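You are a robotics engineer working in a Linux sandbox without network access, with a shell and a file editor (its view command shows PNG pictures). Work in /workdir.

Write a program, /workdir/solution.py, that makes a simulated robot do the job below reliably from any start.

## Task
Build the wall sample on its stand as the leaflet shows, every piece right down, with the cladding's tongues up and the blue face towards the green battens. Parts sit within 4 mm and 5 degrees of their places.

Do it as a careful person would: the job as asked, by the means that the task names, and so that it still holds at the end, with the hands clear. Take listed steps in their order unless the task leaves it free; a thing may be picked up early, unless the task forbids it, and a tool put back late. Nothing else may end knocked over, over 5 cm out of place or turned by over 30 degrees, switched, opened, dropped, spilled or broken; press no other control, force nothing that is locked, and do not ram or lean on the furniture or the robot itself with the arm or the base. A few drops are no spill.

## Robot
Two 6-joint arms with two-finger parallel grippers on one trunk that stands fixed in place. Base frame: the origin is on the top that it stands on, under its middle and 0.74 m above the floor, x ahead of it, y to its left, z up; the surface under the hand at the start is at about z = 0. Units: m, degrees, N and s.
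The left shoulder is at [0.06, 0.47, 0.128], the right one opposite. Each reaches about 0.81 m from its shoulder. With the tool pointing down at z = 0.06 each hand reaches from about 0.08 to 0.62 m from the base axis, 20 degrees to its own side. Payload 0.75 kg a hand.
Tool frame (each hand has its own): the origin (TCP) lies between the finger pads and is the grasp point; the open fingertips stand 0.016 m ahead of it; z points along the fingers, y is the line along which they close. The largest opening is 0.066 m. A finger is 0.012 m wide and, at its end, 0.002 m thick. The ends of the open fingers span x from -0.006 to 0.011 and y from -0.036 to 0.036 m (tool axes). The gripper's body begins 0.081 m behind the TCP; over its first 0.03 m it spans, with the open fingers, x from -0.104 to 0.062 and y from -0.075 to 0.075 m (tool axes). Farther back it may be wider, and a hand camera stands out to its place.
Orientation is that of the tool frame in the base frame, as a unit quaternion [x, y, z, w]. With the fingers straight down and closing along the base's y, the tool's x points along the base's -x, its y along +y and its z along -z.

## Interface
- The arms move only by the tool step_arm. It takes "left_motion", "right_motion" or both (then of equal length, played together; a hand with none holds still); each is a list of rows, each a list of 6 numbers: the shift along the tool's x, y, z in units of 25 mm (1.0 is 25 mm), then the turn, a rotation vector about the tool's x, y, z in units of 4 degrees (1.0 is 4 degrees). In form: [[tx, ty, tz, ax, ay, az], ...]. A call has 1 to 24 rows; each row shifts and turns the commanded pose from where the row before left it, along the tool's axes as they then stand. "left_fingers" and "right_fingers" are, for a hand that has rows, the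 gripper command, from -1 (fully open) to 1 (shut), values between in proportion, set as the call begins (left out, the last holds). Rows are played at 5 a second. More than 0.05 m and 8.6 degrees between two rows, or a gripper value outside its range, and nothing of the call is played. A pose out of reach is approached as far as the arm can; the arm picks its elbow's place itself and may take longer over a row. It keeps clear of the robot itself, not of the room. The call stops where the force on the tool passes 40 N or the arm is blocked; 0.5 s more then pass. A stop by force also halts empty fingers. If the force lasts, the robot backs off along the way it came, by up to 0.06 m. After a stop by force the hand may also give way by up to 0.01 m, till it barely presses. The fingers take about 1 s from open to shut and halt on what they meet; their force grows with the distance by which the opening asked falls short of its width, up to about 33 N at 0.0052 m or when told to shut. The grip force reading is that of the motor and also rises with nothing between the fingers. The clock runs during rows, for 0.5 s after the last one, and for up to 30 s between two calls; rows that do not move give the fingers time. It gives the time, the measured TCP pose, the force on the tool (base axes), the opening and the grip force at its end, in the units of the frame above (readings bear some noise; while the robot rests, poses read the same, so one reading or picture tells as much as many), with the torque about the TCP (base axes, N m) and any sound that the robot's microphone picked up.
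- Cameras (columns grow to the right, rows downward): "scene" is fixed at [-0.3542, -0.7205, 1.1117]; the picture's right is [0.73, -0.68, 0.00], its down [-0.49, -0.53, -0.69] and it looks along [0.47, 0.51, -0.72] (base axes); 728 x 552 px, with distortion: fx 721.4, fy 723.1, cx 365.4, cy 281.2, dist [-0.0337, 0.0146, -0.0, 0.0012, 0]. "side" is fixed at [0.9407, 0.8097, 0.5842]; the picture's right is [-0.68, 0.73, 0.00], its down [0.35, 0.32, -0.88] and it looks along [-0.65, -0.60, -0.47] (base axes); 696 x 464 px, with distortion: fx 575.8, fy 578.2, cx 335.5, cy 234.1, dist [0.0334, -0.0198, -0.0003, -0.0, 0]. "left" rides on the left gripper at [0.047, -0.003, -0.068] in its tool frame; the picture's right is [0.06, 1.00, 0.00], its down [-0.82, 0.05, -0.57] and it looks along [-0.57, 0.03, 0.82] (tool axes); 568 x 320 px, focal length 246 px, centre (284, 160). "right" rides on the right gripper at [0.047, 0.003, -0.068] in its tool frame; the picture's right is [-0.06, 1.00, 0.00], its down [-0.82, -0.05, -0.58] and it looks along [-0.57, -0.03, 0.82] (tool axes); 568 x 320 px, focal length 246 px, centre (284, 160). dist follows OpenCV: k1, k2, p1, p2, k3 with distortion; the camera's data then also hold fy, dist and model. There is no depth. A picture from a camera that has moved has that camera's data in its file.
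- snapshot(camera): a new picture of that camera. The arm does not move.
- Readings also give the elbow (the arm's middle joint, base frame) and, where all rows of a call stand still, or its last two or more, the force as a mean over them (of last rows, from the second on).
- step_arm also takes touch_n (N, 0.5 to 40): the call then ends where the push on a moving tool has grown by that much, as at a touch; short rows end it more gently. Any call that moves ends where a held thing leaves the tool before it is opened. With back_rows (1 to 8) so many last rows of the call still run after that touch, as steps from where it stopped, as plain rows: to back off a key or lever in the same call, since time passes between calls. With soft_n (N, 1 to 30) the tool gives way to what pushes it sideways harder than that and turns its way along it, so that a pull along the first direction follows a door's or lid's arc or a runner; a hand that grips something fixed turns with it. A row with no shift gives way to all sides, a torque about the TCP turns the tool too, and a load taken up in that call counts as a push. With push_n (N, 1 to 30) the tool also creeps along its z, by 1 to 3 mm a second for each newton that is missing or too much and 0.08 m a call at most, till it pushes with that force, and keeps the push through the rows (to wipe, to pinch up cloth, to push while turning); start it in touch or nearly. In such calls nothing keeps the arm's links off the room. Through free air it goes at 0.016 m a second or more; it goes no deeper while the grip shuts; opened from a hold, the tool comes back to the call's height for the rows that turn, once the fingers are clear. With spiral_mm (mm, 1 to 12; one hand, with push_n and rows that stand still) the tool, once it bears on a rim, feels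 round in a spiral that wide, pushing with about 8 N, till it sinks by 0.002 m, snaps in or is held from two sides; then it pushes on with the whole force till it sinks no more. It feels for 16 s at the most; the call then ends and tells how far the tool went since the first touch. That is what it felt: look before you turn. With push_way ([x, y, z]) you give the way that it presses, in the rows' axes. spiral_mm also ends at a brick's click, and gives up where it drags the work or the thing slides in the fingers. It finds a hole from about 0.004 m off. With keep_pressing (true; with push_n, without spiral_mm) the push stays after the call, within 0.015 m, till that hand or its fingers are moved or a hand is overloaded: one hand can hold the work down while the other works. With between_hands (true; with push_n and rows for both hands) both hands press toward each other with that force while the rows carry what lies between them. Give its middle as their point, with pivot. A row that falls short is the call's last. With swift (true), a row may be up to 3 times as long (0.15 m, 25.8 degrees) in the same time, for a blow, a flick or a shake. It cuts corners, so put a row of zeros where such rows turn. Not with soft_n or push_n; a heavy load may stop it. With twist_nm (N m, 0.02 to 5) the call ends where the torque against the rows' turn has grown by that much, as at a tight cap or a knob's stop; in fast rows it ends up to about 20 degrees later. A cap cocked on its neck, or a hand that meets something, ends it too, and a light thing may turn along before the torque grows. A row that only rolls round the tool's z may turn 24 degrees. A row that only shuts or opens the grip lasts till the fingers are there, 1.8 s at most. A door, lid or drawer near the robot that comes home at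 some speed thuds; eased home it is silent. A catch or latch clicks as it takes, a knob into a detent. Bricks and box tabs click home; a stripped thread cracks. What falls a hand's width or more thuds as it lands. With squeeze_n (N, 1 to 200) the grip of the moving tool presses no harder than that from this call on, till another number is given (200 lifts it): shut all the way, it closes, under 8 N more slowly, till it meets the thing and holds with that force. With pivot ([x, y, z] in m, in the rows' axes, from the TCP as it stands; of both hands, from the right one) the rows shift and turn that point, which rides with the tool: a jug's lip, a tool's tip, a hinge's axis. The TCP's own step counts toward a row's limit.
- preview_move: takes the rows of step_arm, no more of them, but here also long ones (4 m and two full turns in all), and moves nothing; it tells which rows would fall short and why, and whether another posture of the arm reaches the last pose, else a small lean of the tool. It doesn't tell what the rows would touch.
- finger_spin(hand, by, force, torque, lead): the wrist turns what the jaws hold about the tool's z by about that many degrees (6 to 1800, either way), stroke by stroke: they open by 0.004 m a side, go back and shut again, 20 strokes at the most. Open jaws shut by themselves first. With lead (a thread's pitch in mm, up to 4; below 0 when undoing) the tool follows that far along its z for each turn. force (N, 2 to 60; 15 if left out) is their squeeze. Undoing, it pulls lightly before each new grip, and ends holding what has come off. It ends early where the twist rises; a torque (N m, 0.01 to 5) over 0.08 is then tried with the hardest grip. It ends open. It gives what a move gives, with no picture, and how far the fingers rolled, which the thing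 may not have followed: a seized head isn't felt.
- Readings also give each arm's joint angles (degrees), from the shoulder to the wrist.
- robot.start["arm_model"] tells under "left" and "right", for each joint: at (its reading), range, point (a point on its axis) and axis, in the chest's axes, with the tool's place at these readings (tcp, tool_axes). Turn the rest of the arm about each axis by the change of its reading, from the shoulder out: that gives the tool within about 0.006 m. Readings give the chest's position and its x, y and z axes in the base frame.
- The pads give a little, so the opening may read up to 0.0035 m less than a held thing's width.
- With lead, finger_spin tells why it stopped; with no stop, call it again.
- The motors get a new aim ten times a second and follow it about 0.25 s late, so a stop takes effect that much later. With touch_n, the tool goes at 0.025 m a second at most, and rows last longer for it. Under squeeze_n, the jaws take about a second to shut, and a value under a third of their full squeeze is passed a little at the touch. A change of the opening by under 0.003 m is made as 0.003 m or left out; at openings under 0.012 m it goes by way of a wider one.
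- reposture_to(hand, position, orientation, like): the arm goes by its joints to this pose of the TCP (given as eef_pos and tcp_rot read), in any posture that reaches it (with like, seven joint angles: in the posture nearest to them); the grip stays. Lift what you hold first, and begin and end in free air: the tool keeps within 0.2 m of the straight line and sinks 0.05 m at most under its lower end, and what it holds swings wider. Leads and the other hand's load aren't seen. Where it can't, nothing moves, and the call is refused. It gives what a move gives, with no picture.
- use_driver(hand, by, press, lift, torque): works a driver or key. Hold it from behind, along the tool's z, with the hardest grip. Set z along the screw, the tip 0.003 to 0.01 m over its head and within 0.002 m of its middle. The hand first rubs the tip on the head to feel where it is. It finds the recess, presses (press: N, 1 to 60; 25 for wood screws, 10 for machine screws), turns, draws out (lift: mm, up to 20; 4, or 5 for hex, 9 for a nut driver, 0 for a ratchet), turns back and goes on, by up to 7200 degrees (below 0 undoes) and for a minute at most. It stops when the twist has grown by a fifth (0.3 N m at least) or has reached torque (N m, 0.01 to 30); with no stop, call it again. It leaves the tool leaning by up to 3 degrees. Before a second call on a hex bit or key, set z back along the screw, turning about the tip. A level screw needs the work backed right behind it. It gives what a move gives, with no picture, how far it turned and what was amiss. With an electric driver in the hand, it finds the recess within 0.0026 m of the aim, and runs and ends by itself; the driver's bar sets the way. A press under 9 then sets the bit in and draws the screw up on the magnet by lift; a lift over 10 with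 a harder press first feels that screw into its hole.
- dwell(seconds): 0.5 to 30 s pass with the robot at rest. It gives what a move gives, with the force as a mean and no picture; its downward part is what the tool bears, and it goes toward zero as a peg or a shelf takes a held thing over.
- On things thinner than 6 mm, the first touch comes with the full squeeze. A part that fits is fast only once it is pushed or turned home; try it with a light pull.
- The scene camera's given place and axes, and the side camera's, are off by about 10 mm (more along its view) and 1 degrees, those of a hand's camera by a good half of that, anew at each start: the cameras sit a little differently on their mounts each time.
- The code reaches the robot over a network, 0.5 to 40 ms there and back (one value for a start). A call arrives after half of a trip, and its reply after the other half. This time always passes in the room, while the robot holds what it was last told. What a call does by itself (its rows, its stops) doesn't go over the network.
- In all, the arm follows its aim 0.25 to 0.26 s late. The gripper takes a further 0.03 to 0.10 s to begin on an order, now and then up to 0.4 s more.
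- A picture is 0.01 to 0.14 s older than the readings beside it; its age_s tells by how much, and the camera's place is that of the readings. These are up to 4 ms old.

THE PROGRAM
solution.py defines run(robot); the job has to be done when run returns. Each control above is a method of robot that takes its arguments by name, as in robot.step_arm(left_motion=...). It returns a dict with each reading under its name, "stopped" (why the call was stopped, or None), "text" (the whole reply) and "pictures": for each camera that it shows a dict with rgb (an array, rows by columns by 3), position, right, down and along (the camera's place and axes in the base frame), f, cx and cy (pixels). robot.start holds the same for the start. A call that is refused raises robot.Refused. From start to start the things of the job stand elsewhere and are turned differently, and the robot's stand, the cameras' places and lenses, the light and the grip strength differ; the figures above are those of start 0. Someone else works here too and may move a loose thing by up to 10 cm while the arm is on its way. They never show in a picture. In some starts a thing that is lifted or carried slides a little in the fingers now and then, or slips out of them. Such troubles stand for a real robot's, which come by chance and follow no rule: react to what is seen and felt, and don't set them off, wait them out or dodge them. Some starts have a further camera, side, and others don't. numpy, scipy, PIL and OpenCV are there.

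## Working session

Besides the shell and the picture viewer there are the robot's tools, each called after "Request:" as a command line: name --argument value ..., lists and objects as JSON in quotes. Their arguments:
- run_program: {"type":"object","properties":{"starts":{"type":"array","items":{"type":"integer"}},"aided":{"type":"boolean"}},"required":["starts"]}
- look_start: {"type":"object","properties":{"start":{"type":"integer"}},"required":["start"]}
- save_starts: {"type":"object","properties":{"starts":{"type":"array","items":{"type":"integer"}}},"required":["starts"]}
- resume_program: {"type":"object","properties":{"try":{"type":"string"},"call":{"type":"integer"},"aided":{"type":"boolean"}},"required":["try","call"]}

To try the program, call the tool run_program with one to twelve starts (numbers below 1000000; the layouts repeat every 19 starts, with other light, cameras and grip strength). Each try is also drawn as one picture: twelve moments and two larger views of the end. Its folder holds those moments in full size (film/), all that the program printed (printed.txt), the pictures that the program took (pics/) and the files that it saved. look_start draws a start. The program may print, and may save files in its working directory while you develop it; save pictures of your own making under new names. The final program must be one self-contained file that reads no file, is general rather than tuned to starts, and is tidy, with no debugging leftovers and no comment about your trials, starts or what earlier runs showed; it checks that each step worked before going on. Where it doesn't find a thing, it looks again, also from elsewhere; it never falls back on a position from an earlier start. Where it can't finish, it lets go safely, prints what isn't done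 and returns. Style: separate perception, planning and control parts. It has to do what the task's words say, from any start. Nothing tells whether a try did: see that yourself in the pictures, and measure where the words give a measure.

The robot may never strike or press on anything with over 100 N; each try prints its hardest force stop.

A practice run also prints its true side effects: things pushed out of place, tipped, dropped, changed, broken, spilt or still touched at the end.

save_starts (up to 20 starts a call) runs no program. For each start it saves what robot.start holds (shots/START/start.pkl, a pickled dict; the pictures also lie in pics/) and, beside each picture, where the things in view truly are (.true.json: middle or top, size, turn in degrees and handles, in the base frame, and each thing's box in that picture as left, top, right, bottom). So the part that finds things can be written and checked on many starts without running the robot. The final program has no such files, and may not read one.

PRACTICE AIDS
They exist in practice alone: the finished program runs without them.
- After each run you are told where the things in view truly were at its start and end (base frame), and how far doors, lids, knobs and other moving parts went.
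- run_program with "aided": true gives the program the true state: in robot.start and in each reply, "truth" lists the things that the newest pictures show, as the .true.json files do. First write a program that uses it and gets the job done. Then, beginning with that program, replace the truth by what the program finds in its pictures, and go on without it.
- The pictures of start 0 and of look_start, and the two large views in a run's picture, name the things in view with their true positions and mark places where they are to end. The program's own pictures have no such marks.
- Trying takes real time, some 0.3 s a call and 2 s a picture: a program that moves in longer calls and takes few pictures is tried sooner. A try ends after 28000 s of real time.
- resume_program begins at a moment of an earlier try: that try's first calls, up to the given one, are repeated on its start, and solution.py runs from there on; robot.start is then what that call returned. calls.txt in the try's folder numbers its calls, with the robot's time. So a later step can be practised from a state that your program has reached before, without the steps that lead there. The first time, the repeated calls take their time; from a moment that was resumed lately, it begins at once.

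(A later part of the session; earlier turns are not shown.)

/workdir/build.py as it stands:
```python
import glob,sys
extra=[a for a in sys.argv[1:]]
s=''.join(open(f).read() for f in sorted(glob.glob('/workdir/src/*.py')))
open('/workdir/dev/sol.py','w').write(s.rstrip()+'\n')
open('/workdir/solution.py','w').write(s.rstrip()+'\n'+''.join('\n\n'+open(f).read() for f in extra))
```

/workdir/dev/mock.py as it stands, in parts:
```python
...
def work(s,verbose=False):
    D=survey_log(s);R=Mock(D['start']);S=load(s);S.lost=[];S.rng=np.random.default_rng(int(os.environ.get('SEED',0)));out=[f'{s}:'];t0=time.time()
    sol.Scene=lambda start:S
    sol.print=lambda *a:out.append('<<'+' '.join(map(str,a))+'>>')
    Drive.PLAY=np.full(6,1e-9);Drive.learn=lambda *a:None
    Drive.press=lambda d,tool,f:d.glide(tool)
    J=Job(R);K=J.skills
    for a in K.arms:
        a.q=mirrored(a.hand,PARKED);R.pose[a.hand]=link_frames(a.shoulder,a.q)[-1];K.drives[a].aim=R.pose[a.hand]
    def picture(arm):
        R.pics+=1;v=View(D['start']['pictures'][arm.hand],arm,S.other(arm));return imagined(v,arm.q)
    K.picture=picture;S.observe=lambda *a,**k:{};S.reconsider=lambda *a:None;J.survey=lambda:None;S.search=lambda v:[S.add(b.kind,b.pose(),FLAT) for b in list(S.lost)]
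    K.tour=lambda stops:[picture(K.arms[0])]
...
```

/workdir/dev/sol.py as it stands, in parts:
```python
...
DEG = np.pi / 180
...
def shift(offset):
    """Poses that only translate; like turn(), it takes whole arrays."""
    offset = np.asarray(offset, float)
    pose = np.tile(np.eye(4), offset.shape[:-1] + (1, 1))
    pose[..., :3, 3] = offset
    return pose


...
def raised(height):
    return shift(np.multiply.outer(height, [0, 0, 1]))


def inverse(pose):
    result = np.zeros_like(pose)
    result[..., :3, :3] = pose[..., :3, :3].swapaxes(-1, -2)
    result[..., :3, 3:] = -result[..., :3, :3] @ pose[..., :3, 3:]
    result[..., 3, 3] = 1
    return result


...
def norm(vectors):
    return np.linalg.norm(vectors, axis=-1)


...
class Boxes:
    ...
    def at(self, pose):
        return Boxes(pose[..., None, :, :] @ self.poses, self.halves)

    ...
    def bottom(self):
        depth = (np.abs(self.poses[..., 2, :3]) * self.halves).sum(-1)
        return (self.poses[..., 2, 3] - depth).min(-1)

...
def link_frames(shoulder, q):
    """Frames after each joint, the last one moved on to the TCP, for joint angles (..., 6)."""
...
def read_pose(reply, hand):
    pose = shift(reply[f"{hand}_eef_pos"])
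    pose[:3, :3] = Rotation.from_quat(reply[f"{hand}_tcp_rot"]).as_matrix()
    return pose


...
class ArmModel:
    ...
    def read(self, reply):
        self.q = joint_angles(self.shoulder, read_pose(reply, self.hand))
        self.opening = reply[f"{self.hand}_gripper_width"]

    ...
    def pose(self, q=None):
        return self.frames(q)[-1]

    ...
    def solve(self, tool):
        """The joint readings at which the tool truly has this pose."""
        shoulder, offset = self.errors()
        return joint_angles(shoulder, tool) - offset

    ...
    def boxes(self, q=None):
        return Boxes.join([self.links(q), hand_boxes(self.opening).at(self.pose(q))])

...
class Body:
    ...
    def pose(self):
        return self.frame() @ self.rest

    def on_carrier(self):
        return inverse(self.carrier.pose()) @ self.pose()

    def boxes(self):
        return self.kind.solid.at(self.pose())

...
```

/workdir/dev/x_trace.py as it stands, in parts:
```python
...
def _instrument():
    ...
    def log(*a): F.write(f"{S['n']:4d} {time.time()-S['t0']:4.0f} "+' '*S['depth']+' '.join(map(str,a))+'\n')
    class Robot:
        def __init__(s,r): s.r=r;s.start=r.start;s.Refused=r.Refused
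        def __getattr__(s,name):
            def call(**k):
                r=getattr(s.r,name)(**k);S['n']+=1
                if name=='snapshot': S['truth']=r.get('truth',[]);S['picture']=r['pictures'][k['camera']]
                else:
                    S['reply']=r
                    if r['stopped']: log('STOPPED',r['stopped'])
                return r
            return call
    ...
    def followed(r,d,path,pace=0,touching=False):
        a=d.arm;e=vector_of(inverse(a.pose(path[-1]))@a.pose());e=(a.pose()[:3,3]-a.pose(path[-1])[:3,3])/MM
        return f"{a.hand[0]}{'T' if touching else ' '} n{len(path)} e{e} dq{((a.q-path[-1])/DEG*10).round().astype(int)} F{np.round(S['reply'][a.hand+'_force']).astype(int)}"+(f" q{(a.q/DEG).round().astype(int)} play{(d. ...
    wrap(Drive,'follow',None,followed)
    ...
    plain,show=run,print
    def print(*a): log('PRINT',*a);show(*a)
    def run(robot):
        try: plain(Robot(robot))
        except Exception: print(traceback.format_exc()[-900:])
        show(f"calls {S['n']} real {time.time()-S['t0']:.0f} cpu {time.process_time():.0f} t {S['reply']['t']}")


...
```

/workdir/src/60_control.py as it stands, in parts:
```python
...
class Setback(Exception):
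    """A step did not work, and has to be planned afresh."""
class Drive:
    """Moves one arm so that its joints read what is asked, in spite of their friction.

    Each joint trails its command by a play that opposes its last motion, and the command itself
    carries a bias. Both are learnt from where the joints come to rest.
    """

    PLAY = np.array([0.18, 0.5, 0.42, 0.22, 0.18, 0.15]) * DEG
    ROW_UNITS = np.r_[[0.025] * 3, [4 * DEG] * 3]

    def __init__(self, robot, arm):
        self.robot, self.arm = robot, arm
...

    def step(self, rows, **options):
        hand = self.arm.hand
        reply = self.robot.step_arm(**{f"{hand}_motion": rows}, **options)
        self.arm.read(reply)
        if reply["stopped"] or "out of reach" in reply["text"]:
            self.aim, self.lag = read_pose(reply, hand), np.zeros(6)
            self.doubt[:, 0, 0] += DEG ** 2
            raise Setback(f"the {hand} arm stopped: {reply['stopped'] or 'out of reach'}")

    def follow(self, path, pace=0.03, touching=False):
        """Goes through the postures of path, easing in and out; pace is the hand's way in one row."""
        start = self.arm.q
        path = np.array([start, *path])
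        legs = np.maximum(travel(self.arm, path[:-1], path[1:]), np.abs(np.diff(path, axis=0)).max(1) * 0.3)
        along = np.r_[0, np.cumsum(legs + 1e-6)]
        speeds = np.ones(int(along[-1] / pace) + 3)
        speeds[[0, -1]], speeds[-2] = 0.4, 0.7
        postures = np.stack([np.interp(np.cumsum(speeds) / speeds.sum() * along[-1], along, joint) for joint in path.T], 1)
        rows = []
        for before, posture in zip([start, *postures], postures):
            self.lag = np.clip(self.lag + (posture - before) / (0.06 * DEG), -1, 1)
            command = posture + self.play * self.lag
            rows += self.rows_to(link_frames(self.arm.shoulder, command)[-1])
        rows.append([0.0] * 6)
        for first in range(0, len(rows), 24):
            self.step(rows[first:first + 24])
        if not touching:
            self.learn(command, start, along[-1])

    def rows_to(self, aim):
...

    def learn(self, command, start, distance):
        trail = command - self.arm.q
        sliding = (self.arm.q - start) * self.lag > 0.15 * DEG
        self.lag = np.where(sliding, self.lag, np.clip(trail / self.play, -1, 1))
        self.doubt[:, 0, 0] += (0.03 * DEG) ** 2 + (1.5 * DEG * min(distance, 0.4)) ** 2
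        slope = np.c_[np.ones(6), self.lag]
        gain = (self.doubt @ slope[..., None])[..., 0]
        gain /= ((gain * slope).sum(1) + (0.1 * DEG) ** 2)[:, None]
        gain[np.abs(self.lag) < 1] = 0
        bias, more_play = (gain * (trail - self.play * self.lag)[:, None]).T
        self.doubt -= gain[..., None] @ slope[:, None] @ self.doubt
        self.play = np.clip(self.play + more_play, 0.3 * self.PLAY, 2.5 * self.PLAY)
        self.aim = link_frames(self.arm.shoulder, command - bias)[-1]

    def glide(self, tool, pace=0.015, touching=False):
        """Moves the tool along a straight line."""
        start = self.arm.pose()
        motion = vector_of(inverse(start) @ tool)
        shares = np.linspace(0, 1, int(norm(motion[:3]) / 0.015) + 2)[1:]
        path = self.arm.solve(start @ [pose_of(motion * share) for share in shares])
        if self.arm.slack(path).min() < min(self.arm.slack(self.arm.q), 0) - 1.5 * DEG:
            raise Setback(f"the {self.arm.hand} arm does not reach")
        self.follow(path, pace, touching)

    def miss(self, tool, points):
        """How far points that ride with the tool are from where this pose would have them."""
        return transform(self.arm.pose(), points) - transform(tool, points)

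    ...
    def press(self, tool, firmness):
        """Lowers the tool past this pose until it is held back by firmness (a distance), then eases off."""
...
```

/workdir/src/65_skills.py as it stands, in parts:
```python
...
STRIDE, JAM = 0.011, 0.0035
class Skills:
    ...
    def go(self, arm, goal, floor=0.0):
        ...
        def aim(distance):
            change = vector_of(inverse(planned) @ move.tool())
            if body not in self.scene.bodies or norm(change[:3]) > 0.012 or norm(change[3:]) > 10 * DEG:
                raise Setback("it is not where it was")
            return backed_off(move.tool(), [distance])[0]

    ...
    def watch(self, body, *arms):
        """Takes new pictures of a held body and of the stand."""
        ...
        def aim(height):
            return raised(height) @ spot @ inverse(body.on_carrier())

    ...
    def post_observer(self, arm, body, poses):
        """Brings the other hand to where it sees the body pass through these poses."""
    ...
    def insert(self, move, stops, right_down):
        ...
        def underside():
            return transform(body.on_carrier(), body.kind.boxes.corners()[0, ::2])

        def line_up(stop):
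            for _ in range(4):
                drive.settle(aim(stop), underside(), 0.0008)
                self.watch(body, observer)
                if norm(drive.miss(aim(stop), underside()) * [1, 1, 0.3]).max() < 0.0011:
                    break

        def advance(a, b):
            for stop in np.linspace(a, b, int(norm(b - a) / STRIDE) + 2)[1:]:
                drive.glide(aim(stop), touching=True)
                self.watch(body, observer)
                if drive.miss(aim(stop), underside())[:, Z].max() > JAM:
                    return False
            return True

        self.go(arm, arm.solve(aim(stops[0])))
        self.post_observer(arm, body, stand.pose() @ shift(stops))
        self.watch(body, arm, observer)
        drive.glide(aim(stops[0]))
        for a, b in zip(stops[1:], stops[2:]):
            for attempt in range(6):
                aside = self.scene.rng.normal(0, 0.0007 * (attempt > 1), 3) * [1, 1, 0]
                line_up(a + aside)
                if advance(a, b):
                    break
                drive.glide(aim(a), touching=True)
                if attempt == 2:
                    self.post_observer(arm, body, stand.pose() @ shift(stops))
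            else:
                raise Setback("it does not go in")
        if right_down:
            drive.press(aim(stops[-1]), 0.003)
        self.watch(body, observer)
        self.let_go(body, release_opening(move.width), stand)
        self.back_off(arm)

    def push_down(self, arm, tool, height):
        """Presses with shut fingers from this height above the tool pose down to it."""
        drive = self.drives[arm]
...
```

```bash
cd /workdir
python3 - <<'E'
import re
p='/workdir/src/60_control.py';s=open(p).read()
a=s.index('    Each joint trails');b=s.index('    def step(')
s=s[:a]+'''    Each joint trails its command by a play that opposes its last motion, which is allowed for.
    The command also carries a bias, which is learnt from where the joints come to rest.
    """

    PLAY = np.array([0.3, 0.07, 0.5, 0.14, 0.13, 0.28]) * DEG
    PLAY_BY_REACH = np.array([0, 1.25, 0, 0, 0, 0]) * DEG
    ROW_UNITS = np.r_[[0.025] * 3, [4 * DEG] * 3]

    def __init__(self, robot, arm):
        self.robot, self.arm = robot, arm
        self.aim, self.lag = read_pose(robot.start, arm.hand), np.zeros(6)

'''+s[b:]
s=s.replace("            self.doubt[:, 0, 0] += DEG ** 2\n","")
s=s.replace("            command = posture + self.play * self.lag\n","""            reach = norm(link_frames(np.zeros(3), posture)[4][:2, 3])
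            command = posture + (self.PLAY + self.PLAY_BY_REACH * reach) * self.lag
""")
s=s.replace("            self.learn(command, start, along[-1])\n","""            bias = min(0.5 + along[-1] / 0.2, 1) * (path[-1] - self.arm.q)
            self.aim = link_frames(self.arm.shoulder, command - bias)[-1]
""")
a=s.index('    def learn(');b=s.index('    def glide(')
s=s[:a]+s[b:]
open(p,'w').write(s)

p='/workdir/src/65_skills.py';s=open(p).read()
a=s.index('        def advance(a, b):');b=s.index('        if right_down:')
s=s[:a]+'''        def advance(a, b):
            """The way is fixed at its start: to follow the stand with a part that is in it would drag it along."""
            way = [aim(stop) for stop in np.linspace(a, b, int(np.ceil(norm(b - a) / STRIDE)) + 1)[1:]]
            held = body.on_carrier()
            for count, tool in enumerate(way):
                drive.glide(tool, touching=True)
                if count < 2:
                    self.watch(body, observer)
                if drive.miss(tool @ held @ inverse(body.on_carrier()), underside())[:, Z].max() > JAM:
                    return False
            return True

        self.go(arm, arm.solve(aim(stops[0])))
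        self.post_observer(arm, body, stand.pose() @ shift(stops))
        self.watch(body, arm, observer)
        drive.glide(aim(stops[0]))
        for a, b in zip(stops[1:], stops[2:]):
            aside = np.zeros(3)
            for attempt in range(6):
                line_up(a + aside)
                if advance(a + aside, b):
                    break
                self.watch(body, observer)
                roll = (inverse(stand.pose()) @ body.pose())[Z, Y]
                aside = self.scene.rng.normal(0, 0.0007 * (attempt > 0), 3) * [1, 0.5, 0] - [0, np.clip(roll / 20, -0.0008, 0.0008), 0]
                self.lift(arm, (stand.pose()[2, 3] + a[Z]) - body.kind.boxes.at(body.pose()).bottom())
                if attempt == 2:
                    self.post_observer(arm, body, stand.pose() @ shift(stops))
            else:
                raise Setback("it does not go in")
'''+s[b:]
s=s.replace("                self.lift(arm, (stand.pose()[2, 3] + a[Z]) - body.kind.boxes.at(body.pose()).bottom())\n",
"                drive.glide(raised(stand.pose()[2, 3] + a[Z] - body.boxes().bottom()) @ arm.pose(), touching=True)\n")
s=s.replace("            drive.press(aim(stops[-1]), 0.003)\n","            drive.press(raised(aim(stops[-1])[2, 3] - arm.pose()[2, 3]) @ arm.pose(), 0.003)\n")
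open(p,'w').write(s)

p='/workdir/dev/x_trace.py';s=open(p).read()
s=s.replace(''' play{(d.play/DEG*100).round().astype(int)}"''','"')
s=s.replace("                r=getattr(s.r,name)(**k);S['n']+=1\n","                if S['n']>int(os.environ.get('MAXCALLS',1300)) or S.get('again',0)>7: raise Abort()\n                r=getattr(s.r,name)(**k);S['n']+=1\n")
s=s.replace("    class Robot:","    class Abort(Exception): pass\n    class Robot:")
s=s.replace("    def print(*a): log('PRINT',*a);show(*a)","    def print(*a): log('PRINT',*a);show(S['n'],*a);S['again']=S.get('again',0)+('again' in str(a[0]))")
s=s.replace("        except Exception: print(traceback","        except Abort: print('WATCHDOG')\n        except Exception: print(traceback")
open(p,'w').write(s)
p='/workdir/dev/mock.py';s=open(p).read()
s=s.replace("Drive.PLAY=np.full(6,1e-9);Drive.learn=lambda *a:None","Drive.PLAY=Drive.PLAY_BY_REACH=np.zeros(6)")
open(p,'w').write(s)
E
python3 build.py dev/x_trace.py; cat tmp/s2.py; (time python3 dev/mock.py) > tmp/mock.txt 2>&1 &
```

```text
import sys;sys.path[:0]=['/workdir/dev','/workdir/tmp']
from off import *
def work(s):
    D=survey_log(s);t0=time.time();S=Scene(D['start']);V=make_views(D,S.arms);log=[]
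    m0=S.fit
    def m(v,k,*a):
        r=m0(v,k,*a);log.append((r[0],k,r[1]));return r
    S.fit=m
    S.calibrate(V);t1=time.time();S.search(V);out=f'{s} {time.time()-t0:.0f}s miss {[k.name for k in S.missing]} '
    T=truths(D);st=[t for t in T if t['name']=='sample stand'][0];C=S.all_of(STAND)[0].pose()@inverse(true_pose(st))
    for b in S.bodies:
        p=inverse(C)@b.pose();cc=b.kind.centre(p)
        good=max([x for x,k,q in log if k is b.kind and norm(k.centre(q)-b.kind.centre(b.pose()))<.03]+[0])
        if b.kind is RACK: out+=f'rack {good:.2f}, ';continue
        t=min([t for t in T if KIND[t['name']] is b.kind],key=lambda t:norm(cc[:2]-np.array(t['centre'][:2])));q=true_pose(t)
        e=min([vector_of(inverse(q@shift(b.kind.middle))@p@tw@shift(b.kind.middle)) for tw in b.kind.twins],key=norm) if q is not None else None
        if e is None: out+=f'{b.kind.name[:4]} lying z {b.boxes().bottom()/MM:.0f} {b.boxes().top()/MM:.0f}, '
        elif norm(e[:3])>4*MM or norm(e[3:])>2.5*DEG or 0<good<.33 and b.kind.grips: out+=f"{b.kind.name[:4]} {good:.2f} {(e/spread(1,1)).round().astype(int)}, "
    del S.fit
    for v in V: v.image=None
    pickle.dump(S,open(f'/workdir/tmp/scene{s}.pkl','wb'))
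    return out
if __name__=='__main__':
    from multiprocessing import Pool
    for o in Pool(2).imap(work,list(map(int,sys.argv[1:])) or STARTS,1): print(o,flush=True)
```

```bash
cd /workdir; sleep 420; cat tmp/mock.txt
```

```text
0: (gap 60/8/11) pl.L12@7=8 [1.4] st.L15@11=1 [1.3] cl.L19@30=27 [1.3] cl.L19@30=23 [1.8] cl.R19@21=13 cl.L19@45=6 [1.6] ba.L38@14=2 [1.7] ba.L38@135=15 ba.L38@14=4 [1.7] fi.L22@14=2 [1.1] in.R60@21=10 in.L60@7=4 [1.4] st.L30@30=3 [1.7] st.R30@45=6 [1.6] to.R58@45=10 [1.5] calls 432 rows 2707 pics 204 79s
1: pl.L12@7=57 pl.L12@21=57 pl.R12@45=5 [1.3] st.L15@14=57 (route 81 4s) st.R15@45=9 [2.5] cl.R19@0=20 [2.1] cl.R19@0=15 [2.0] cl.R19@7=6 [1.9] ba.L38@30=3 [1.1] ba.L25@180=25 ba.L38@45=10 [1.3] fi.L22@7=57 fi.R22@60=23 fi.R22@14=4 [1.0] in.R60@14=2 [1.4] st.R16@30=3 [1.2] st.R45@7=13 st.R16@45=8 [2.1] (gap 32/3/4) to.R58@0=5 [1.2] (gap 3/3/60) calls 529 rows 3685 pics 228 109s
2: (gap 60/8/10) pl.L12@0=9 [1.4] st.L15@10=1 [1.0] cl.L19@21=4 [1.7] cl.R19@7=8 cl.L19@14=2 [1.6] cl.R19@7=9 cl.L19@21=2 [1.5] ba.L38@0=1 [1.6] ba.L38@0=2 [1.4] fi.L22@14=1 [0.8] in.R60@0=9 in.L60@21=3 [1.3] st.L16@21=2 [2.3] st.R30@45=7 [1.9] to.R58@14=15 (gap 60/4/4) to.L58@7=5 [1.7] (gap 3/3/60) calls 466 rows 3286 pics 210 87s
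3: pl.L12@7=1 [1.0] st.L15@7=2 [1.3] cl.R19@14=4 [1.4] (gap 30/8/8) cl.R19@0=3 [2.3] cl.R19@30=6 [1.3] ba.L38@21=3 [1.9] ba.L38@124=9 [1.4] fi.L22@0=4 [1.6] in.R58@7=8 in.L60@30=3 [1.4] st.R16@45=7 [1.2] st.R16@45=6 [1.2] to.R58@45=18 (gap 60/4/4) to.L58@0=6 [1.3] (gap 3/3/60) calls 420 rows 2745 pics 198 74s
4: pl.L12@7=3 [1.0] st.L15@21=18 st.R15@14=4 [1.6] cl.R19@14=3 [1.7] cl.R19@7=1 [2.3] cl.R19@7=1 [2.0] ba.L38@30=5 [1.3] ba.L38@30=7 [1.3] (gap -0/-0/32) fi.L22@30=18 fi.R22@21=4 [1.3] in.R60@0=6 [1.6] st.R30@45=8 [1.2] st.R16@30=3 [1.2] (route 396 5s) (gap 32/3/4) to.R58@0=7 [1.5] (gap 3/-1/60) calls 423 rows 2775 pics 198 79s
5: (gap 60/10/10) pl.L12@0=9 [1.0] st.L15@8=1 [2.0] cl.L19@7=6 [2.7] cl.R19@21=7 [1.9] cl.R19@21=7 [2.0] ba.L38@0=3 [2.8] ba.L38@7=1 [2.8] fi.L22@0=1 [1.0] in.R58@7=8 in.L60@21=2 [2.2] st.L16@14=4 [1.7] st.L16@30=3 [1.6] to.R58@14=18 to.L58@60=6 [1.7] calls 432 rows 2816 pics 198 72s
6: (gap 60/8/11) pl.L12@14=9 [1.3] st.L15@10=1 [1.5] cl.L19@21=5 [2.1] cl.L19@14=4 [2.8] cl.L19@31=4 [1.9] ba.L38@0=1 [1.1] ba.L38@21=3 [1.7] fi.L22@7=1 [1.5] in.R60@21=8 in.L60@14=2 [1.3] st.R16@60=8 [1.1] st.R58@14=11 st.L30@21=5 [1.9] (gap 60/3/4) to.R58@0=13 (gap 4/3/60) (gap 60/3/4) to.L58@7=4 [1.8] (gap 3/3/60) calls 435 rows 2961 pics 204 58s
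8: pl.L12@0=15 pl.L12@21=4 [1.3] st.L15@30=6 [1.6] cl.L19@30=11 cl.L19@14=3 [1.7] cl.R19@21=13 (gap 30/8/8) (gap 60/7/7) cl.L19@21=4 (gap 7/7/24) [1.2] cl.R19@21=54 (gap 35/11/11) cl.L19@30=3 [2.1] ba.L38@30=3 [1.2] ba.L38@135=13 ba.L38@14=2 [1.3] fi.L22@14=4 [1.5] in.R60@21=5 [1.4] st.R16@45=6 [1.1] st.R16@45=5 [1.2] to.R58@21=9 [1.4] calls 494 rows 3327 pics 216 84s
9: pl.L12@6=1 [1.1] st.L15@14=3 [1.2] cl.R19@14=3 [2.3] cl.R19@0=2 [2.2] cl.R19@0=3 [1.3] ba.L38@14=4 [2.9] ba.L38@21=2 [2.7] fi.L22@0=4 [0.9] in.R60@0=15 in.L60@45=8 [1.6] st.R16@45=6 [2.1] st.L16@45=5 [1.3] to.R58@21=19 to.L58@69=8 [1.1] calls 436 rows 2890 pics 198 67s
10: pl.L12@1=1 [1.5] st.L15@7=2 [2.2] cl.R19@21=4 [2.5] cl.R19@14=3 [1.9] cl.R19@14=3 [1.8] ba.L38@14=2 [2.6] ba.L38@14=2 [2.8] fi.L22@0=4 [0.9] in.R60@0=12 in.L60@45=6 [2.5] st.L16@30=4 [1.6] st.L16@45=5 [1.5] to.R58@14=19 to.L58@76=7 [1.5] calls 428 rows 2826 pics 198 78s
11: pl.L12@0=3 [1.2] st.L15@21=16 st.R15@0=4 [1.8] cl.R19@14=3 [1.3] cl.R19@7=2 [2.5] FAIL Unfinished('the cladding board could not be fitted') calls 148 rows 936 pics 89 33s
```

Request:
run_program --starts '[16,3,9,4,12,5]' --aided true

```text
start 16: the program ran to its end; ended at 1276 s after 827 calls; force stops 0; side effects: none; picture: runs/016_start16/film.png
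truly, at the start (base frame, m): sample stand middle [0.196, -0.022, 0.079], turned -76.0 degrees; plasterboard piece middle [0.285, 0.22, 0.066], turned -90.0 degrees; strand board piece middle [0.285, 0.28, 0.085], turned -90.0 degrees; fibre board piece middle [0.285, 0.16, 0.092], turned -90.0 degrees; treated batten middle [0.175, 0.327, 0.079], turned 4.0 degrees; tenoned stud middle [0.105, -0.272, 0.074], turned 51.0 degrees; treated batten middle [0.42, 0.33, 0.079], turned -19.0 degrees; tenoned stud middle [0.473, -0.072, 0.074], turned 9.0 degrees; insulation block middle [0.304, -0.319, 0.06], turned -82.0 degrees; top plate middle [0.279, -0.455, 0.015], turned 147.0 degrees; cladding board middle [0.249, -0.195, 0.023], turned -97.0 degrees; cladding board middle [0.24, -0.251, 0.023], turned -96.0 degrees; cladding board middle [0.411, -0.271, 0.023], turned -167.0 degrees; leaflet middle [0.651, -0.159, 0.133], turned -91.0 degrees
truly, at the end (base frame, m): sample stand middle [0.196, -0.022, 0.079], turned -76.0 degrees; plasterboard piece middle [0.176, 0.058, 0.072], turned -76.0 degrees; strand board piece middle [0.18, 0.04, 0.091], turned 104.0 degrees; fibre board piece middle [0.201, -0.042, 0.098], turned -76.0 degrees; treated batten middle [0.252, -0.057, 0.091], turned 104.0 degrees; tenoned stud middle [0.242, 0.014, 0.138], turned -76.0 degrees; treated batten middle [0.164, -0.079, 0.091], turned -76.0 degrees; tenoned stud middle [0.138, -0.012, 0.138], turned 104.0 degrees; insulation block middle [0.19, 0.002, 0.124], turned -76.0 degrees; top plate middle [0.191, 0.001, 0.199], turned -76.0 degrees; cladding board middle [0.214, -0.094, 0.057], turned 104.0 degrees; cladding board middle [0.215, -0.094, 0.097], turned 104.0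 degrees; cladding board middle [0.215, -0.094, 0.137], turned 104.0 degrees
824 The wall sample is built.
calls 827 real 2212 cpu 209 t 1276.2

start 3: the program ran to its end; ended at 1403 s after 919 calls; force stops 0; side effects: none; picture: runs/016_start3/film.png
truly, at the start (base frame, m): sample stand middle [0.242, 0.025, 0.079], turned -93.0 degrees; plasterboard piece middle [0.285, 0.27, 0.066], turned -90.0 degrees; strand board piece middle [0.285, 0.33, 0.085], turned -90.0 degrees; fibre board piece middle [0.285, 0.21, 0.092], turned -90.0 degrees; treated batten middle [0.338, 0.477, 0.028], turned 90.0 degrees; tenoned stud middle [0.427, -0.184, 0.074], turned 90.0 degrees; treated batten middle [0.476, 0.257, 0.079], turned 22.0 degrees; tenoned stud middle [0.392, -0.276, 0.074], turned -118.0 degrees; insulation block middle [0.518, -0.423, 0.06], turned 142.0 degrees; top plate middle [0.269, -0.328, 0.015], turned 31.0 degrees; cladding board middle [0.259, -0.156, 0.023], turned -61.0 degrees; cladding board middle [0.074, -0.245, 0.023], turned -51.0 degrees; cladding board middle [0.401, -0.044, 0.023], turned 171.0 degrees; leaflet middle [0.618, 0.052, 0.133], turned -88.0 degrees
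truly, at the end (base frame, m): sample stand middle [0.242, 0.025, 0.079], turned -93.0 degrees; plasterboard piece middle [0.247, 0.107, 0.072], turned 87.0 degrees; strand board piece middle [0.246, 0.089, 0.091], turned -93.0 degrees; fibre board piece middle [0.241, 0.005, 0.098], turned -93.0 degrees; treated batten middle [0.285, -0.025, 0.091], turned 87.0 degrees; tenoned stud middle [0.297, 0.046, 0.138], turned 87.0 degrees; treated batten middle [0.194, -0.02, 0.091], turned -93.0 degrees; tenoned stud middle [0.19, 0.052, 0.138], turned -93.0 degrees; insulation block middle [0.244, 0.045, 0.124], turned 87.0 degrees; top plate middle [0.243, 0.049, 0.199], turned -93.0 degrees; cladding board middle [0.239, -0.049, 0.057], turned 87.0 degrees; cladding board middle [0.238, -0.049, 0.137], turned -93.0 degrees; cladding board middle [0.239, -0.05, 0.097], turned 87.0 degrees
480 Trying the batten again: it does not go in.
916 The wall sample is built.
calls 919 real 2406 cpu 228 t 1402.6

start 9: the program ran to its end; ended at 633 s after 396 calls; force stops 0; side effects: none; picture: runs/016_start9/film.png
truly, at the start (base frame, m): sample stand middle [0.253, 0.017, 0.079], turned -81.0 degrees; plasterboard piece middle [0.285, 0.27, 0.066], turned -90.0 degrees; strand board piece middle [0.285, 0.33, 0.085], turned -90.0 degrees; fibre board piece middle [0.285, 0.21, 0.092], turned -90.0 degrees; treated batten middle [0.301, 0.528, 0.079], turned -13.0 degrees; tenoned stud middle [0.491, 0.044, 0.074], turned 16.0 degrees; treated batten middle [0.51, 0.223, 0.079], turned -79.0 degrees; tenoned stud middle [0.143, -0.295, 0.074], turned 121.0 degrees; insulation block middle [0.359, -0.45, 0.06], turned -32.0 degrees; top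 plate middle [0.445, -0.196, 0.015], turned -66.0 degrees; cladding board middle [0.249, -0.16, 0.023], turned -104.0 degrees; cladding board middle [0.435, -0.316, 0.023], turned 81.0 degrees; cladding board middle [0.213, -0.488, 0.023], turned -14.0 degrees; leaflet middle [0.662, 0.029, 0.133], turned -90.0 degrees
truly, at the end (base frame, m): sample stand middle [0.253, 0.017, 0.079], turned -81.0 degrees; plasterboard piece middle [0.24, 0.098, 0.072], turned -81.0 degrees; strand board piece middle [0.243, 0.08, 0.091], turned -81.0 degrees; fibre board piece middle [0.285, 0.21, 0.092], turned -90.0 degrees; treated batten middle [0.301, 0.528, 0.079], turned -13.0 degrees; tenoned stud middle [0.491, 0.044, 0.074], turned 16.0 degrees; treated batten middle [0.51, 0.223, 0.079], turned -79.0 degrees; tenoned stud middle [0.143, -0.295, 0.074], turned 121.0 degrees; insulation block middle [0.359, -0.45, 0.06], turned -32.0 degrees; top plate middle [0.445, -0.196, 0.015], turned -66.0 degrees; cladding board middle [0.265, -0.057, 0.097], turned 99.0 degrees; cladding board middle [0.265, -0.057, 0.057], turned 99.0 degrees; cladding board middle [0.213, -0.488, 0.023], turned -14.0 degrees
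297 Trying the cladding board again: the fingers met something.
313 Trying the cladding board again: the right arm stopped: out of reach.
327 Trying the cladding board again: the fingers met something.
342 Trying the cladding board again: the fingers met something.
354 Trying the cladding board again: the fingers met something.
367 Trying the cladding board again: the right arm stopped: out of reach.
380 Trying the cladding board again: the right arm stopped: out of reach.
396 Trying the cladding board again: the right arm stopped: out of reach.
396 WATCHDOG
calls 396 real 1067 cpu 128 t 632.5

start 4: the program ran to its end; ended at 1345 s after 885 calls; force stops 0; side effects: none; picture: runs/016_start4/film.png
truly, at the start (base frame, m): sample stand middle [0.233, -0.078, 0.079], turned -105.0 degrees; plasterboard piece middle [0.285, 0.17, 0.066], turned -90.0 degrees; strand board piece middle [0.285, 0.23, 0.085], turned -90.0 degrees; fibre board piece middle [0.285, 0.11, 0.092], turned -90.0 degrees; treated batten middle [0.24, 0.295, 0.085], turned -90.0 degrees; tenoned stud middle [0.492, -0.184, 0.074], turned -62.0 degrees; treated batten middle [0.508, 0.227, 0.079], turned 56.0 degrees; tenoned stud middle [0.507, -0.349, 0.074], turned -66.0 degrees; insulation block middle [0.124, -0.274, 0.06], turned -116.0 degrees; top plate middle [0.219, -0.528, 0.015], turned -10.0 degrees; cladding board middle [0.349, -0.279, 0.023], turned -82.0 degrees; cladding board middle [0.348, -0.456, 0.023], turned -16.0 degrees; cladding board middle [0.322, -0.338, 0.023], turned -92.0 degrees; leaflet middle [0.662, -0.063, 0.133], turned -91.0 degrees
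truly, at the end (base frame, m): sample stand middle [0.234, -0.078, 0.079], turned -105.0 degrees; plasterboard piece middle [0.255, 0.001, 0.072], turned 75.0 degrees; strand board piece middle [0.251, -0.016, 0.091], turned 75.0 degrees; fibre board piece middle [0.228, -0.098, 0.098], turned -105.0 degrees; treated batten middle [0.178, -0.112, 0.091], turned -105.0 degrees; tenoned stud middle [0.291, -0.069, 0.138], turned -105.0 degrees; treated batten middle [0.265, -0.136, 0.091], turned -105.0 degrees; tenoned stud middle [0.188, -0.041, 0.138], turned 75.0 degrees; insulation block middle [0.239, -0.056, 0.124], turned -105.0 degrees; top plate middle [0.219, -0.528, 0.015], turned -10.0 degrees; cladding board middle [0.214, -0.15, 0.097], turned -105.0 degrees; cladding board middle [0.214, -0.15, 0.057], turned -105.0 degrees; cladding board middle [0.214, -0.15, 0.137], turned -105.0 degrees
139 Trying the strand board again: the left arm does not reach.
444 Trying the batten again: the fingers met something.
543 Trying the fibre board again: the right arm stopped: stopped in row 5 (right hand): the held thing left the tool; the commanded pose is now the measured one.
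867 Trying the top plate again: the right arm stopped: out of reach.
873 Trying the top plate again: the right arm stopped: out of reach.
877 Trying the top plate again: the right arm stopped: out of reach.
881 Trying the top plate again: the right arm stopped: out of reach.
885 Trying the top plate again: the right arm stopped: out of reach.
885 WATCHDOG
calls 885 real 2398 cpu 258 t 1344.6

start 12: the program ran to its end; ended at 1396 s after 900 calls; force stops 0; side effects: none; picture: runs/016_start12/film.png
truly, at the start (base frame, m): sample stand middle [0.251, 0.161, 0.079], turned -94.0 degrees; plasterboard piece middle [0.285, 0.37, 0.066], turned -90.0 degrees; strand board piece middle [0.285, 0.42, 0.085], turned -90.0 degrees; fibre board piece middle [0.285, 0.31, 0.092], turned -90.0 degrees; treated batten middle [0.22, 0.583, 0.079], turned -37.0 degrees; tenoned stud middle [0.479, -0.057, 0.074], turned 63.0 degrees; treated batten middle [0.47, 0.486, 0.079], turned -21.0 degrees; tenoned stud middle [0.406, -0.168, 0.074], turned -89.0 degrees; insulation block middle [0.31, -0.251, 0.06], turned 60.0 degrees; top plate middle [0.148, -0.208, 0.015], turned -108.0 degrees; cladding board middle [0.433, 0.094, 0.023], turned 32.0 degrees; cladding board middle [0.502, -0.254, 0.023], turned -170.0 degrees; cladding board middle [0.256, -0.054, 0.023], turned -9.0 degrees
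truly, at the end (base frame, m): sample stand middle [0.251, 0.16, 0.079], turned -94.0 degrees; plasterboard piece middle [0.256, 0.243, 0.072], turned -94.0 degrees; strand board piece middle [0.256, 0.225, 0.091], turned 86.0 degrees; fibre board piece middle [0.25, 0.14, 0.098], turned -94.0 degrees; treated batten middle [0.293, 0.11, 0.091], turned 87.0 degrees; tenoned stud middle [0.306, 0.181, 0.138], turned 86.0 degrees; treated batten middle [0.203, 0.116, 0.091], turned -94.0 degrees; tenoned stud middle [0.199, 0.188, 0.138], turned -94.0 degrees; insulation block middle [0.253, 0.183, 0.124], turned -93.0 degrees; top plate middle [0.253, 0.184, 0.199], turned -94.0 degrees; cladding board middle [0.246, 0.085, 0.057], turned -94.0 degrees; cladding board middle [0.246, 0.085, 0.137], turned -94.0 degrees; cladding board middle [0.247, 0.085, 0.097], turned 86.0 degrees
720 Trying the stud again: the fingers met something.
729 Trying the stud again: the fingers met something.
803 Trying the top plate again: the right arm stopped: stopped in row 11 (right hand): the held thing left the tool; the commanded pose is now the measured one.
895 The wall sample is built.
calls 900 real 2422 cpu 254 t 1395.6

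start 5: the program ran to its end; ended at 1363 s after 929 calls; force stops 0; side effects: none; picture: runs/016_start5/film.png
truly, at the start (base frame, m): sample stand middle [0.232, 0.126, 0.079], turned -71.0 degrees; plasterboard piece middle [0.285, 0.37, 0.066], turned -90.0 degrees; strand board piece middle [0.285, 0.42, 0.085], turned -90.0 degrees; fibre board piece middle [0.285, 0.31, 0.092], turned -90.0 degrees; treated batten middle [0.32, 0.581, 0.079], turned -38.0 degrees; tenoned stud middle [0.423, 0.157, 0.074], turned 177.0 degrees; treated batten middle [0.505, 0.443, 0.079], turned -16.0 degrees; tenoned stud middle [0.417, -0.023, 0.074], turned 93.0 degrees; insulation block middle [0.516, -0.186, 0.06], turned -86.0 degrees; top plate middle [0.186, -0.285, 0.015], turned -152.0 degrees; cladding board middle [0.225, -0.053, 0.023], turned -90.0 degrees; cladding board middle [0.321, -0.098, 0.023], turned -86.0 degrees; cladding board middle [0.192, -0.143, 0.023], turned -85.0 degrees; leaflet middle [0.612, 0.161, 0.133], turned -104.0 degrees
truly, at the end (base frame, m): sample stand middle [0.232, 0.126, 0.079], turned -71.0 degrees; plasterboard piece middle [0.205, 0.204, 0.072], turned -71.0 degrees; strand board piece middle [0.21, 0.187, 0.091], turned -71.0 degrees; fibre board piece middle [0.239, 0.107, 0.098], turned -71.0 degrees; treated batten middle [0.205, 0.066, 0.091], turned -71.0 degrees; tenoned stud middle [0.174, 0.131, 0.138], turned 109.0 degrees; treated batten middle [0.29, 0.096, 0.091], turned -71.0 degrees; tenoned stud middle [0.275, 0.167, 0.138], turned 109.0 degrees; insulation block middle [0.225, 0.147, 0.124], turned 109.0 degrees; top plate middle [0.225, 0.149, 0.199], turned -71.0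 degrees; cladding board middle [0.257, 0.056, 0.057], turned 109.0 degrees; cladding board middle [0.257, 0.056, 0.097], turned -71.0 degrees; cladding board middle [0.257, 0.056, 0.137], turned 109.0 degrees
525 Trying the batten again: it does not go in.
927 The wall sample is built.
calls 929 real 2450 cpu 271 t 1363.2
```

View /workdir/runs/016_start16/film.png

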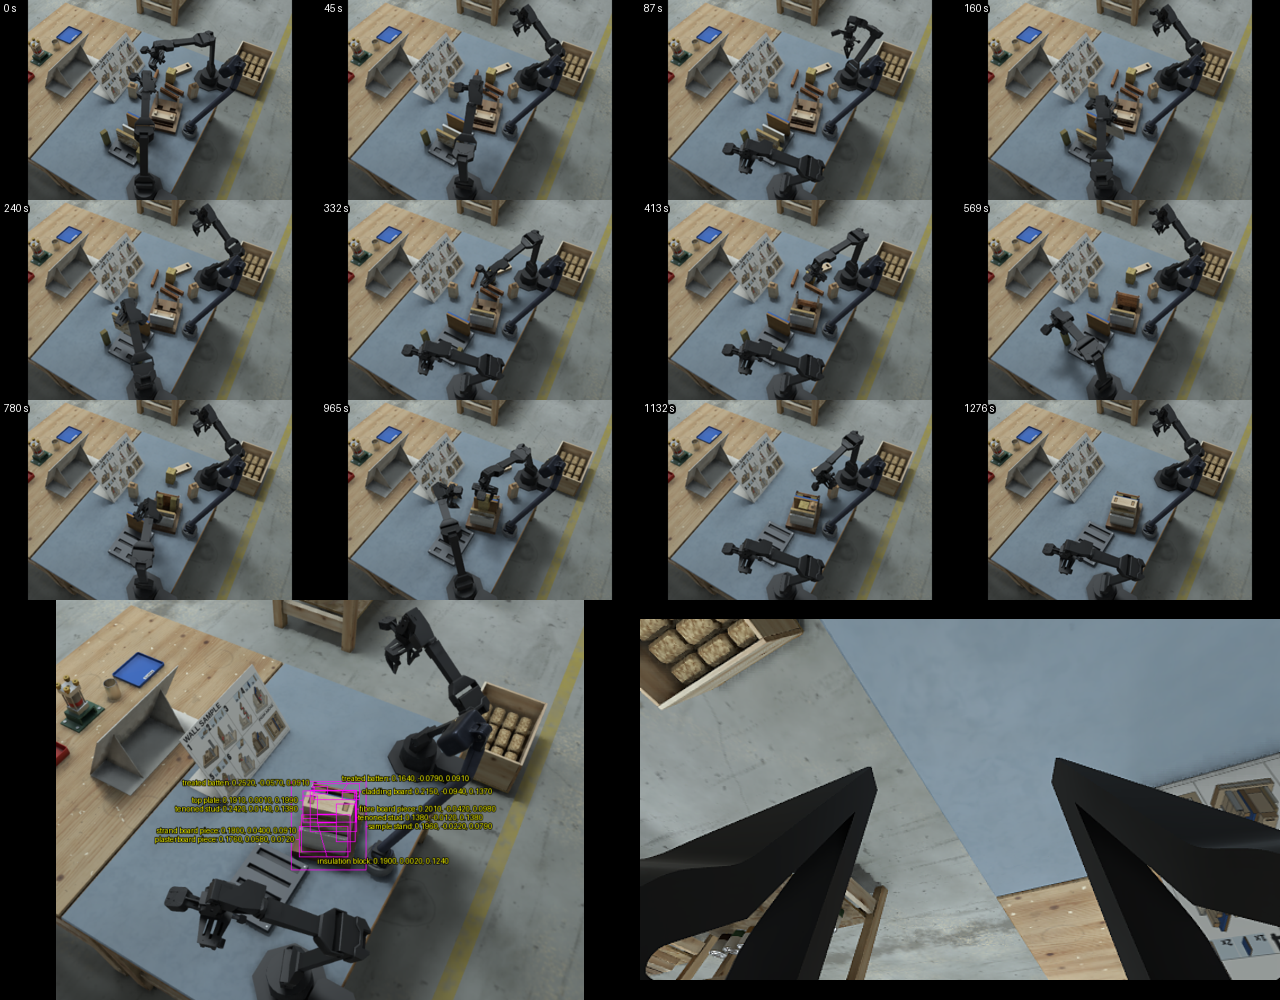

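```bash
cd /workdir; awk 'NR%10==0' tmp/mon.txt | cut -c1-120; tail -n 4 tmp/mock.txt | cut -c1-400; awk '$1>=283 && $1<=330' runs/016_start9/trace.txt | cut -c1-150
```

```text
12:24:33 Mem: 3984 1508 2139 13 564 2476 5.14 2.63 1.56 8/157 4616 271008 python3.13 253656 python3.13 245620 python3.13
12:29:35 Mem: 3984 1124 2577 13 510 2860 1.21 2.86 2.09 5/158 4710 206876 python3.13 200432 python3.13 197592 python3.13
12:34:36 Mem: 3984 1321 2378 13 513 2662 0.71 1.46 1.69 1/155 4800 222172 python3.13 220624 python3.13 219820 python3.13
12:39:36 Mem: 3984 1184 2526 13 504 2800 0.36 0.84 1.35 1/153 4902 222548 python3.13 222452 python3.13 221552 python3.13
12:44:37 Mem: 3984 1086 2653 13 476 2898 0.42 0.58 1.09 1/150 4992 223180 python3.13 221900 python3.13 215544 python3.13
12:49:37 Mem: 3984 1102 2662 13 453 2882 0.34 0.48 0.91 1/151 5083 222056 python3.13 220156 python3.13 207816 python3.13
12:54:38 Mem: 3984 1106 2657 13 455 2878 0.58 0.45 0.77 2/152 5175 226008 python3.13 222056 python3.13 207816 python3.13
12:59:39 Mem: 3984 983 2784 13 453 3001 0.41 0.44 0.68 1/148 5277 222056 python3.13 210208 python3.13 207816 python3.13
13:04:39 Mem: 3984 355 3061 13 803 3628 1.09 0.54 0.63 1/126 5537 18148 python3.13 12272 process_api 5028 bash

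real	12m23.006s
user	21m56.330s
sys	1m19.014s
 283  848  follow -> l  n1 e[-1.5  1.8 -2.1] dq[ 30  -1   5 -18   0  20] F[3 3 6] q[ 23 -35  96  -2 115   2]
 284  850  fingers -> 35.0 reads 35.0 force 0.2
 285  853  follow -> r  n1 e[-0.3 -0.3  0.9] dq[-1  0 -2  3  2  1] F[ 5 11  3] q[  60    8   83  -13   85 -119]
 286  856  follow -> r  n1 e[-1.8 -2.1 -0.1] dq[ -8  -6   6   7  -2 -10] F[6 4 1] q[ 24 -19 115  -1  86 -90]
 287  859  follow -> r  n1 e[ 2.7  2.2 -1.4] dq[ 0  5  0  6 -8 -3] F[5 0 2] q[  3 -35 143  -9  74 -74]
 288  860   see r claddi n203 q 0.45/0.45 d [-1.2  1.3  0.   0.1 -0.1 -0.1] err[ 1.7 -0.3  0.9] yaw0.3 tilt 0.5/0
 289  862  follow -> r  n2 e[-0.8 -1.2  0.2] dq[ 0  0  0 -3  2  8] F[0 1 3]
 290  863   see r claddi n232 q 0.54/0.54 d [ 0.1  0.3  0.   0.1 -0.   0.1] err[ 1.9 -0.5  1. ] yaw0.4 tilt 0.5/0
 291  864  follow -> r  n1 e[-0.7 -0.3  0. ] dq[-1  0  0  0  2  3] F[1 0 0]
 292  865  follow -> rT n1 e[1.  0.6 0.9] dq[ 0  0 -2  2  1 -2] F[ 1 -1  4]
 293  867  follow -> rT n1 e[0.3 0.7 0.3] dq[ 1  0 -1  1  1 -4] F[ 1 -2  4]
 294  868  follow -> rT n1 e[1.  0.7 1.3] dq[ 1  1 -4  2  3 -6] F[1 1 4]
 295  869  follow -> rT n1 e[1.2 0.8 0.4] dq[ 1  3 -3  1  1 -1] F[2 0 3]
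 296  870  follow -> rT n1 e[0.5 0.5 3. ] dq[ 1 -3 -5  2 10  1] F[ 1 -1  4]
 297  871  follow -> rT n1 e[ 1.2  0.5 10.9] dq[  1 -17 -15   4  33  -4] F[ 1 -1  4]
 297  871  take raised Setback('the fingers met something')
 297  871 PRINT Trying the cladding board again: the fingers met something.
 297  871 recover 
 297  871  back_off 
 298  873   follow -> rT n1 e[ 1.8  0.8 10.5] dq[  0 -11 -17   5  28  -5] F[ 0 -2 -5]
 299  875   follow -> r  n4 e[1.1 1.6 9.1] dq[  2  -3 -16   4  20  -1] F[ 1  0 -6]
 299  875 next_move -> cladding board right w19 lean7 cost2 at[ 215.3 -490.    33. ] grasp[ 0.  0. 33.] 
 299  875 take 
 300  877  fingers -> 35.0 reads 35.0 force 0.1
 301  880  follow -> r  n1 e[0.6 0.1 1.8] dq[ 1 -1 -3 -1  2 -7] F[ 0 -1 -4] q[  4 -35 132 -11  89 -44]
 302  882  follow -> r  n1 e[ 0.3  1.  -1.1] dq[ 1  1  1  2 -1  5] F[-5  0 -4] q[ -8 -28 125 -16  94  18]
 303  886  follow -> r  n1 e[-0.3 -0.6  0.7] dq[-2 -3  0  0  0 -6] F[ 2 -2  2] q[  2 -35 143  -9  75 106]
 304  888   see r claddi n165 q 0.52/0.52 d [ 0.1 -2.3 -0.2 -0.2  0.   0.1] err[0.1 0.2 0.8] yaw0.4 tilt 0.5/0
 305  890  follow -> r  n2 e[-1.  -0.6 -0.5] dq[-1 -1  1 -1  1  5] F[ 1 -3  4]
 306  891   see r claddi n195 q 0.49/0.49 d [-0.1 -0.1  0.1  0.   0.  -0. ] err[0.  0.2 0.8] yaw0.4 tilt 0.4/0
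 307  893  follow -> r  n1 e[ 0.4  0.3 -0.2] dq[ 1  3 -1  0  0 -3] F[-3 -1 -3]
 308  895  follow -> rT n1 e[ 0.5 -0.8  0.1] dq[ 0  2 -1 -2  0  3] F[1 2 3]
 309  896  follow -> rT n1 e[-0.3 -0.5  0.6] dq[ 0  0 -1 -2  3  6] F[ 1 -2  4]
 310  898  follow -> rT n1 e[-0.1 -0.7  0.5] dq[-2  0 -1 -1  2  0] F[0 1 5]
 311  900  follow -> rT n1 e[ 0.4 -0.9  0.8] dq[ 0  2 -3 -3  3  6] F[ 0 -3  3]
 312  902  follow -> rT n1 e[ 0.4 -0.6  1.7] dq[ 1 -1 -3 -3  6  3] F[0 1 5]
 313  903  follow raised Setback('the right arm stopped: out of reach')
 313  903  take raised Setback('the right arm stopped: out of reach')
 313  903 PRINT Trying the cladding board again: the right arm stopped: out of reach.
 313  903 recover 
 313  903  back_off 
 314  905   follow -> rT n1 e[-1.9 -0.2 -1.5] dq[ 1  3  2 -1  1  0] F[-1  2 -6]
 315  908   follow -> r  n5 e[-2.8 -1.  -1.8] dq[-2 -1  4 -1  2  0] F[ 0 -1 -6]
 315  909 next_move -> cladding board right w19 lean7 cost2 at[ 215.7 -488.    33. ] grasp[ 0.  0. 33.] 
 315  909 take 
 316  911  fingers -> 35.0 reads 35.0 force 0.1
 318  918  follow -> r  n1 e[-0.1  1.4 -1.1] dq[ 5 -2  3  0 -2  7] F[ 2  2 -6] q[-14 -40 124  -1  96  -3]
 319  922  follow -> r  n1 e[-0.  -1.2 -0.2] dq[-2  1  0 -2  0 -7] F[3 1 3] q[  3 -35 143  -9  75 -74]
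 320  923   see r claddi n210 q 0.53/0.53 d [ 0.3  1.9 -0.2 -0.1  0.  -0. ] err[ 1.4 -0.6  0.7] yaw0.4 tilt 0.4/0
 321  926  follow -> r  n2 e[ 0.1 -0.2  0.4] dq[-2  1 -2  1  2 -1] F[0 1 4]
 322  927   see r claddi n232 q 0.52/0.52 d [-0.1  0.   0.1  0.  -0.  -0. ] err[ 1.5 -0.5  0.8] yaw0.4 tilt 0.5/0
 323  929  follow -> rT n1 e[-0.4 -0.3 -0.1] dq[ 2 -1  1 -3  0  9] F[ 0 -2  4]
 324  930  follow -> rT n1 e[0.1 0.  0.1] dq[ 0 -2  1  0 -1  3] F[1 2 4]
 325  931  follow -> rT n1 e[0.8 0.1 0.2] dq[ 1  1 -1  0  0  5] F[1 0 4]
 326  933  follow -> rT n1 e[0.4 0.3 0.1] dq[ 0  2 -2  1  1  6] F[-1  2  4]
 327  934  follow -> rT n1 e[0.7 0.1 4.4] dq[ 1 -6 -6  1 13  4] F[0 0 5]
 327  934  take raised Setback('the fingers met something')
 327  934 PRINT Trying the cladding board again: the fingers met something.
 327  934 recover 
 327  934  back_off 
 328  936   follow -> rT n1 e[ 1.7 -0.   4. ] dq[-2 -3 -8  3  9  3] F[ 0  2 -6]
 329  938   follow -> r  n4 e[0.7 0.3 3.4] dq[-2 -3 -5  2  6  5] F[ 0 -2 -6]
 329  939 next_move -> cladding board right w19 lean7 cost2 at[ 215.2 -489.7   32.9] grasp[ 0.  0. 33.] 
 329  939 take 
 330  941  fingers -> 35.0 reads 35.0 force 0.0
```

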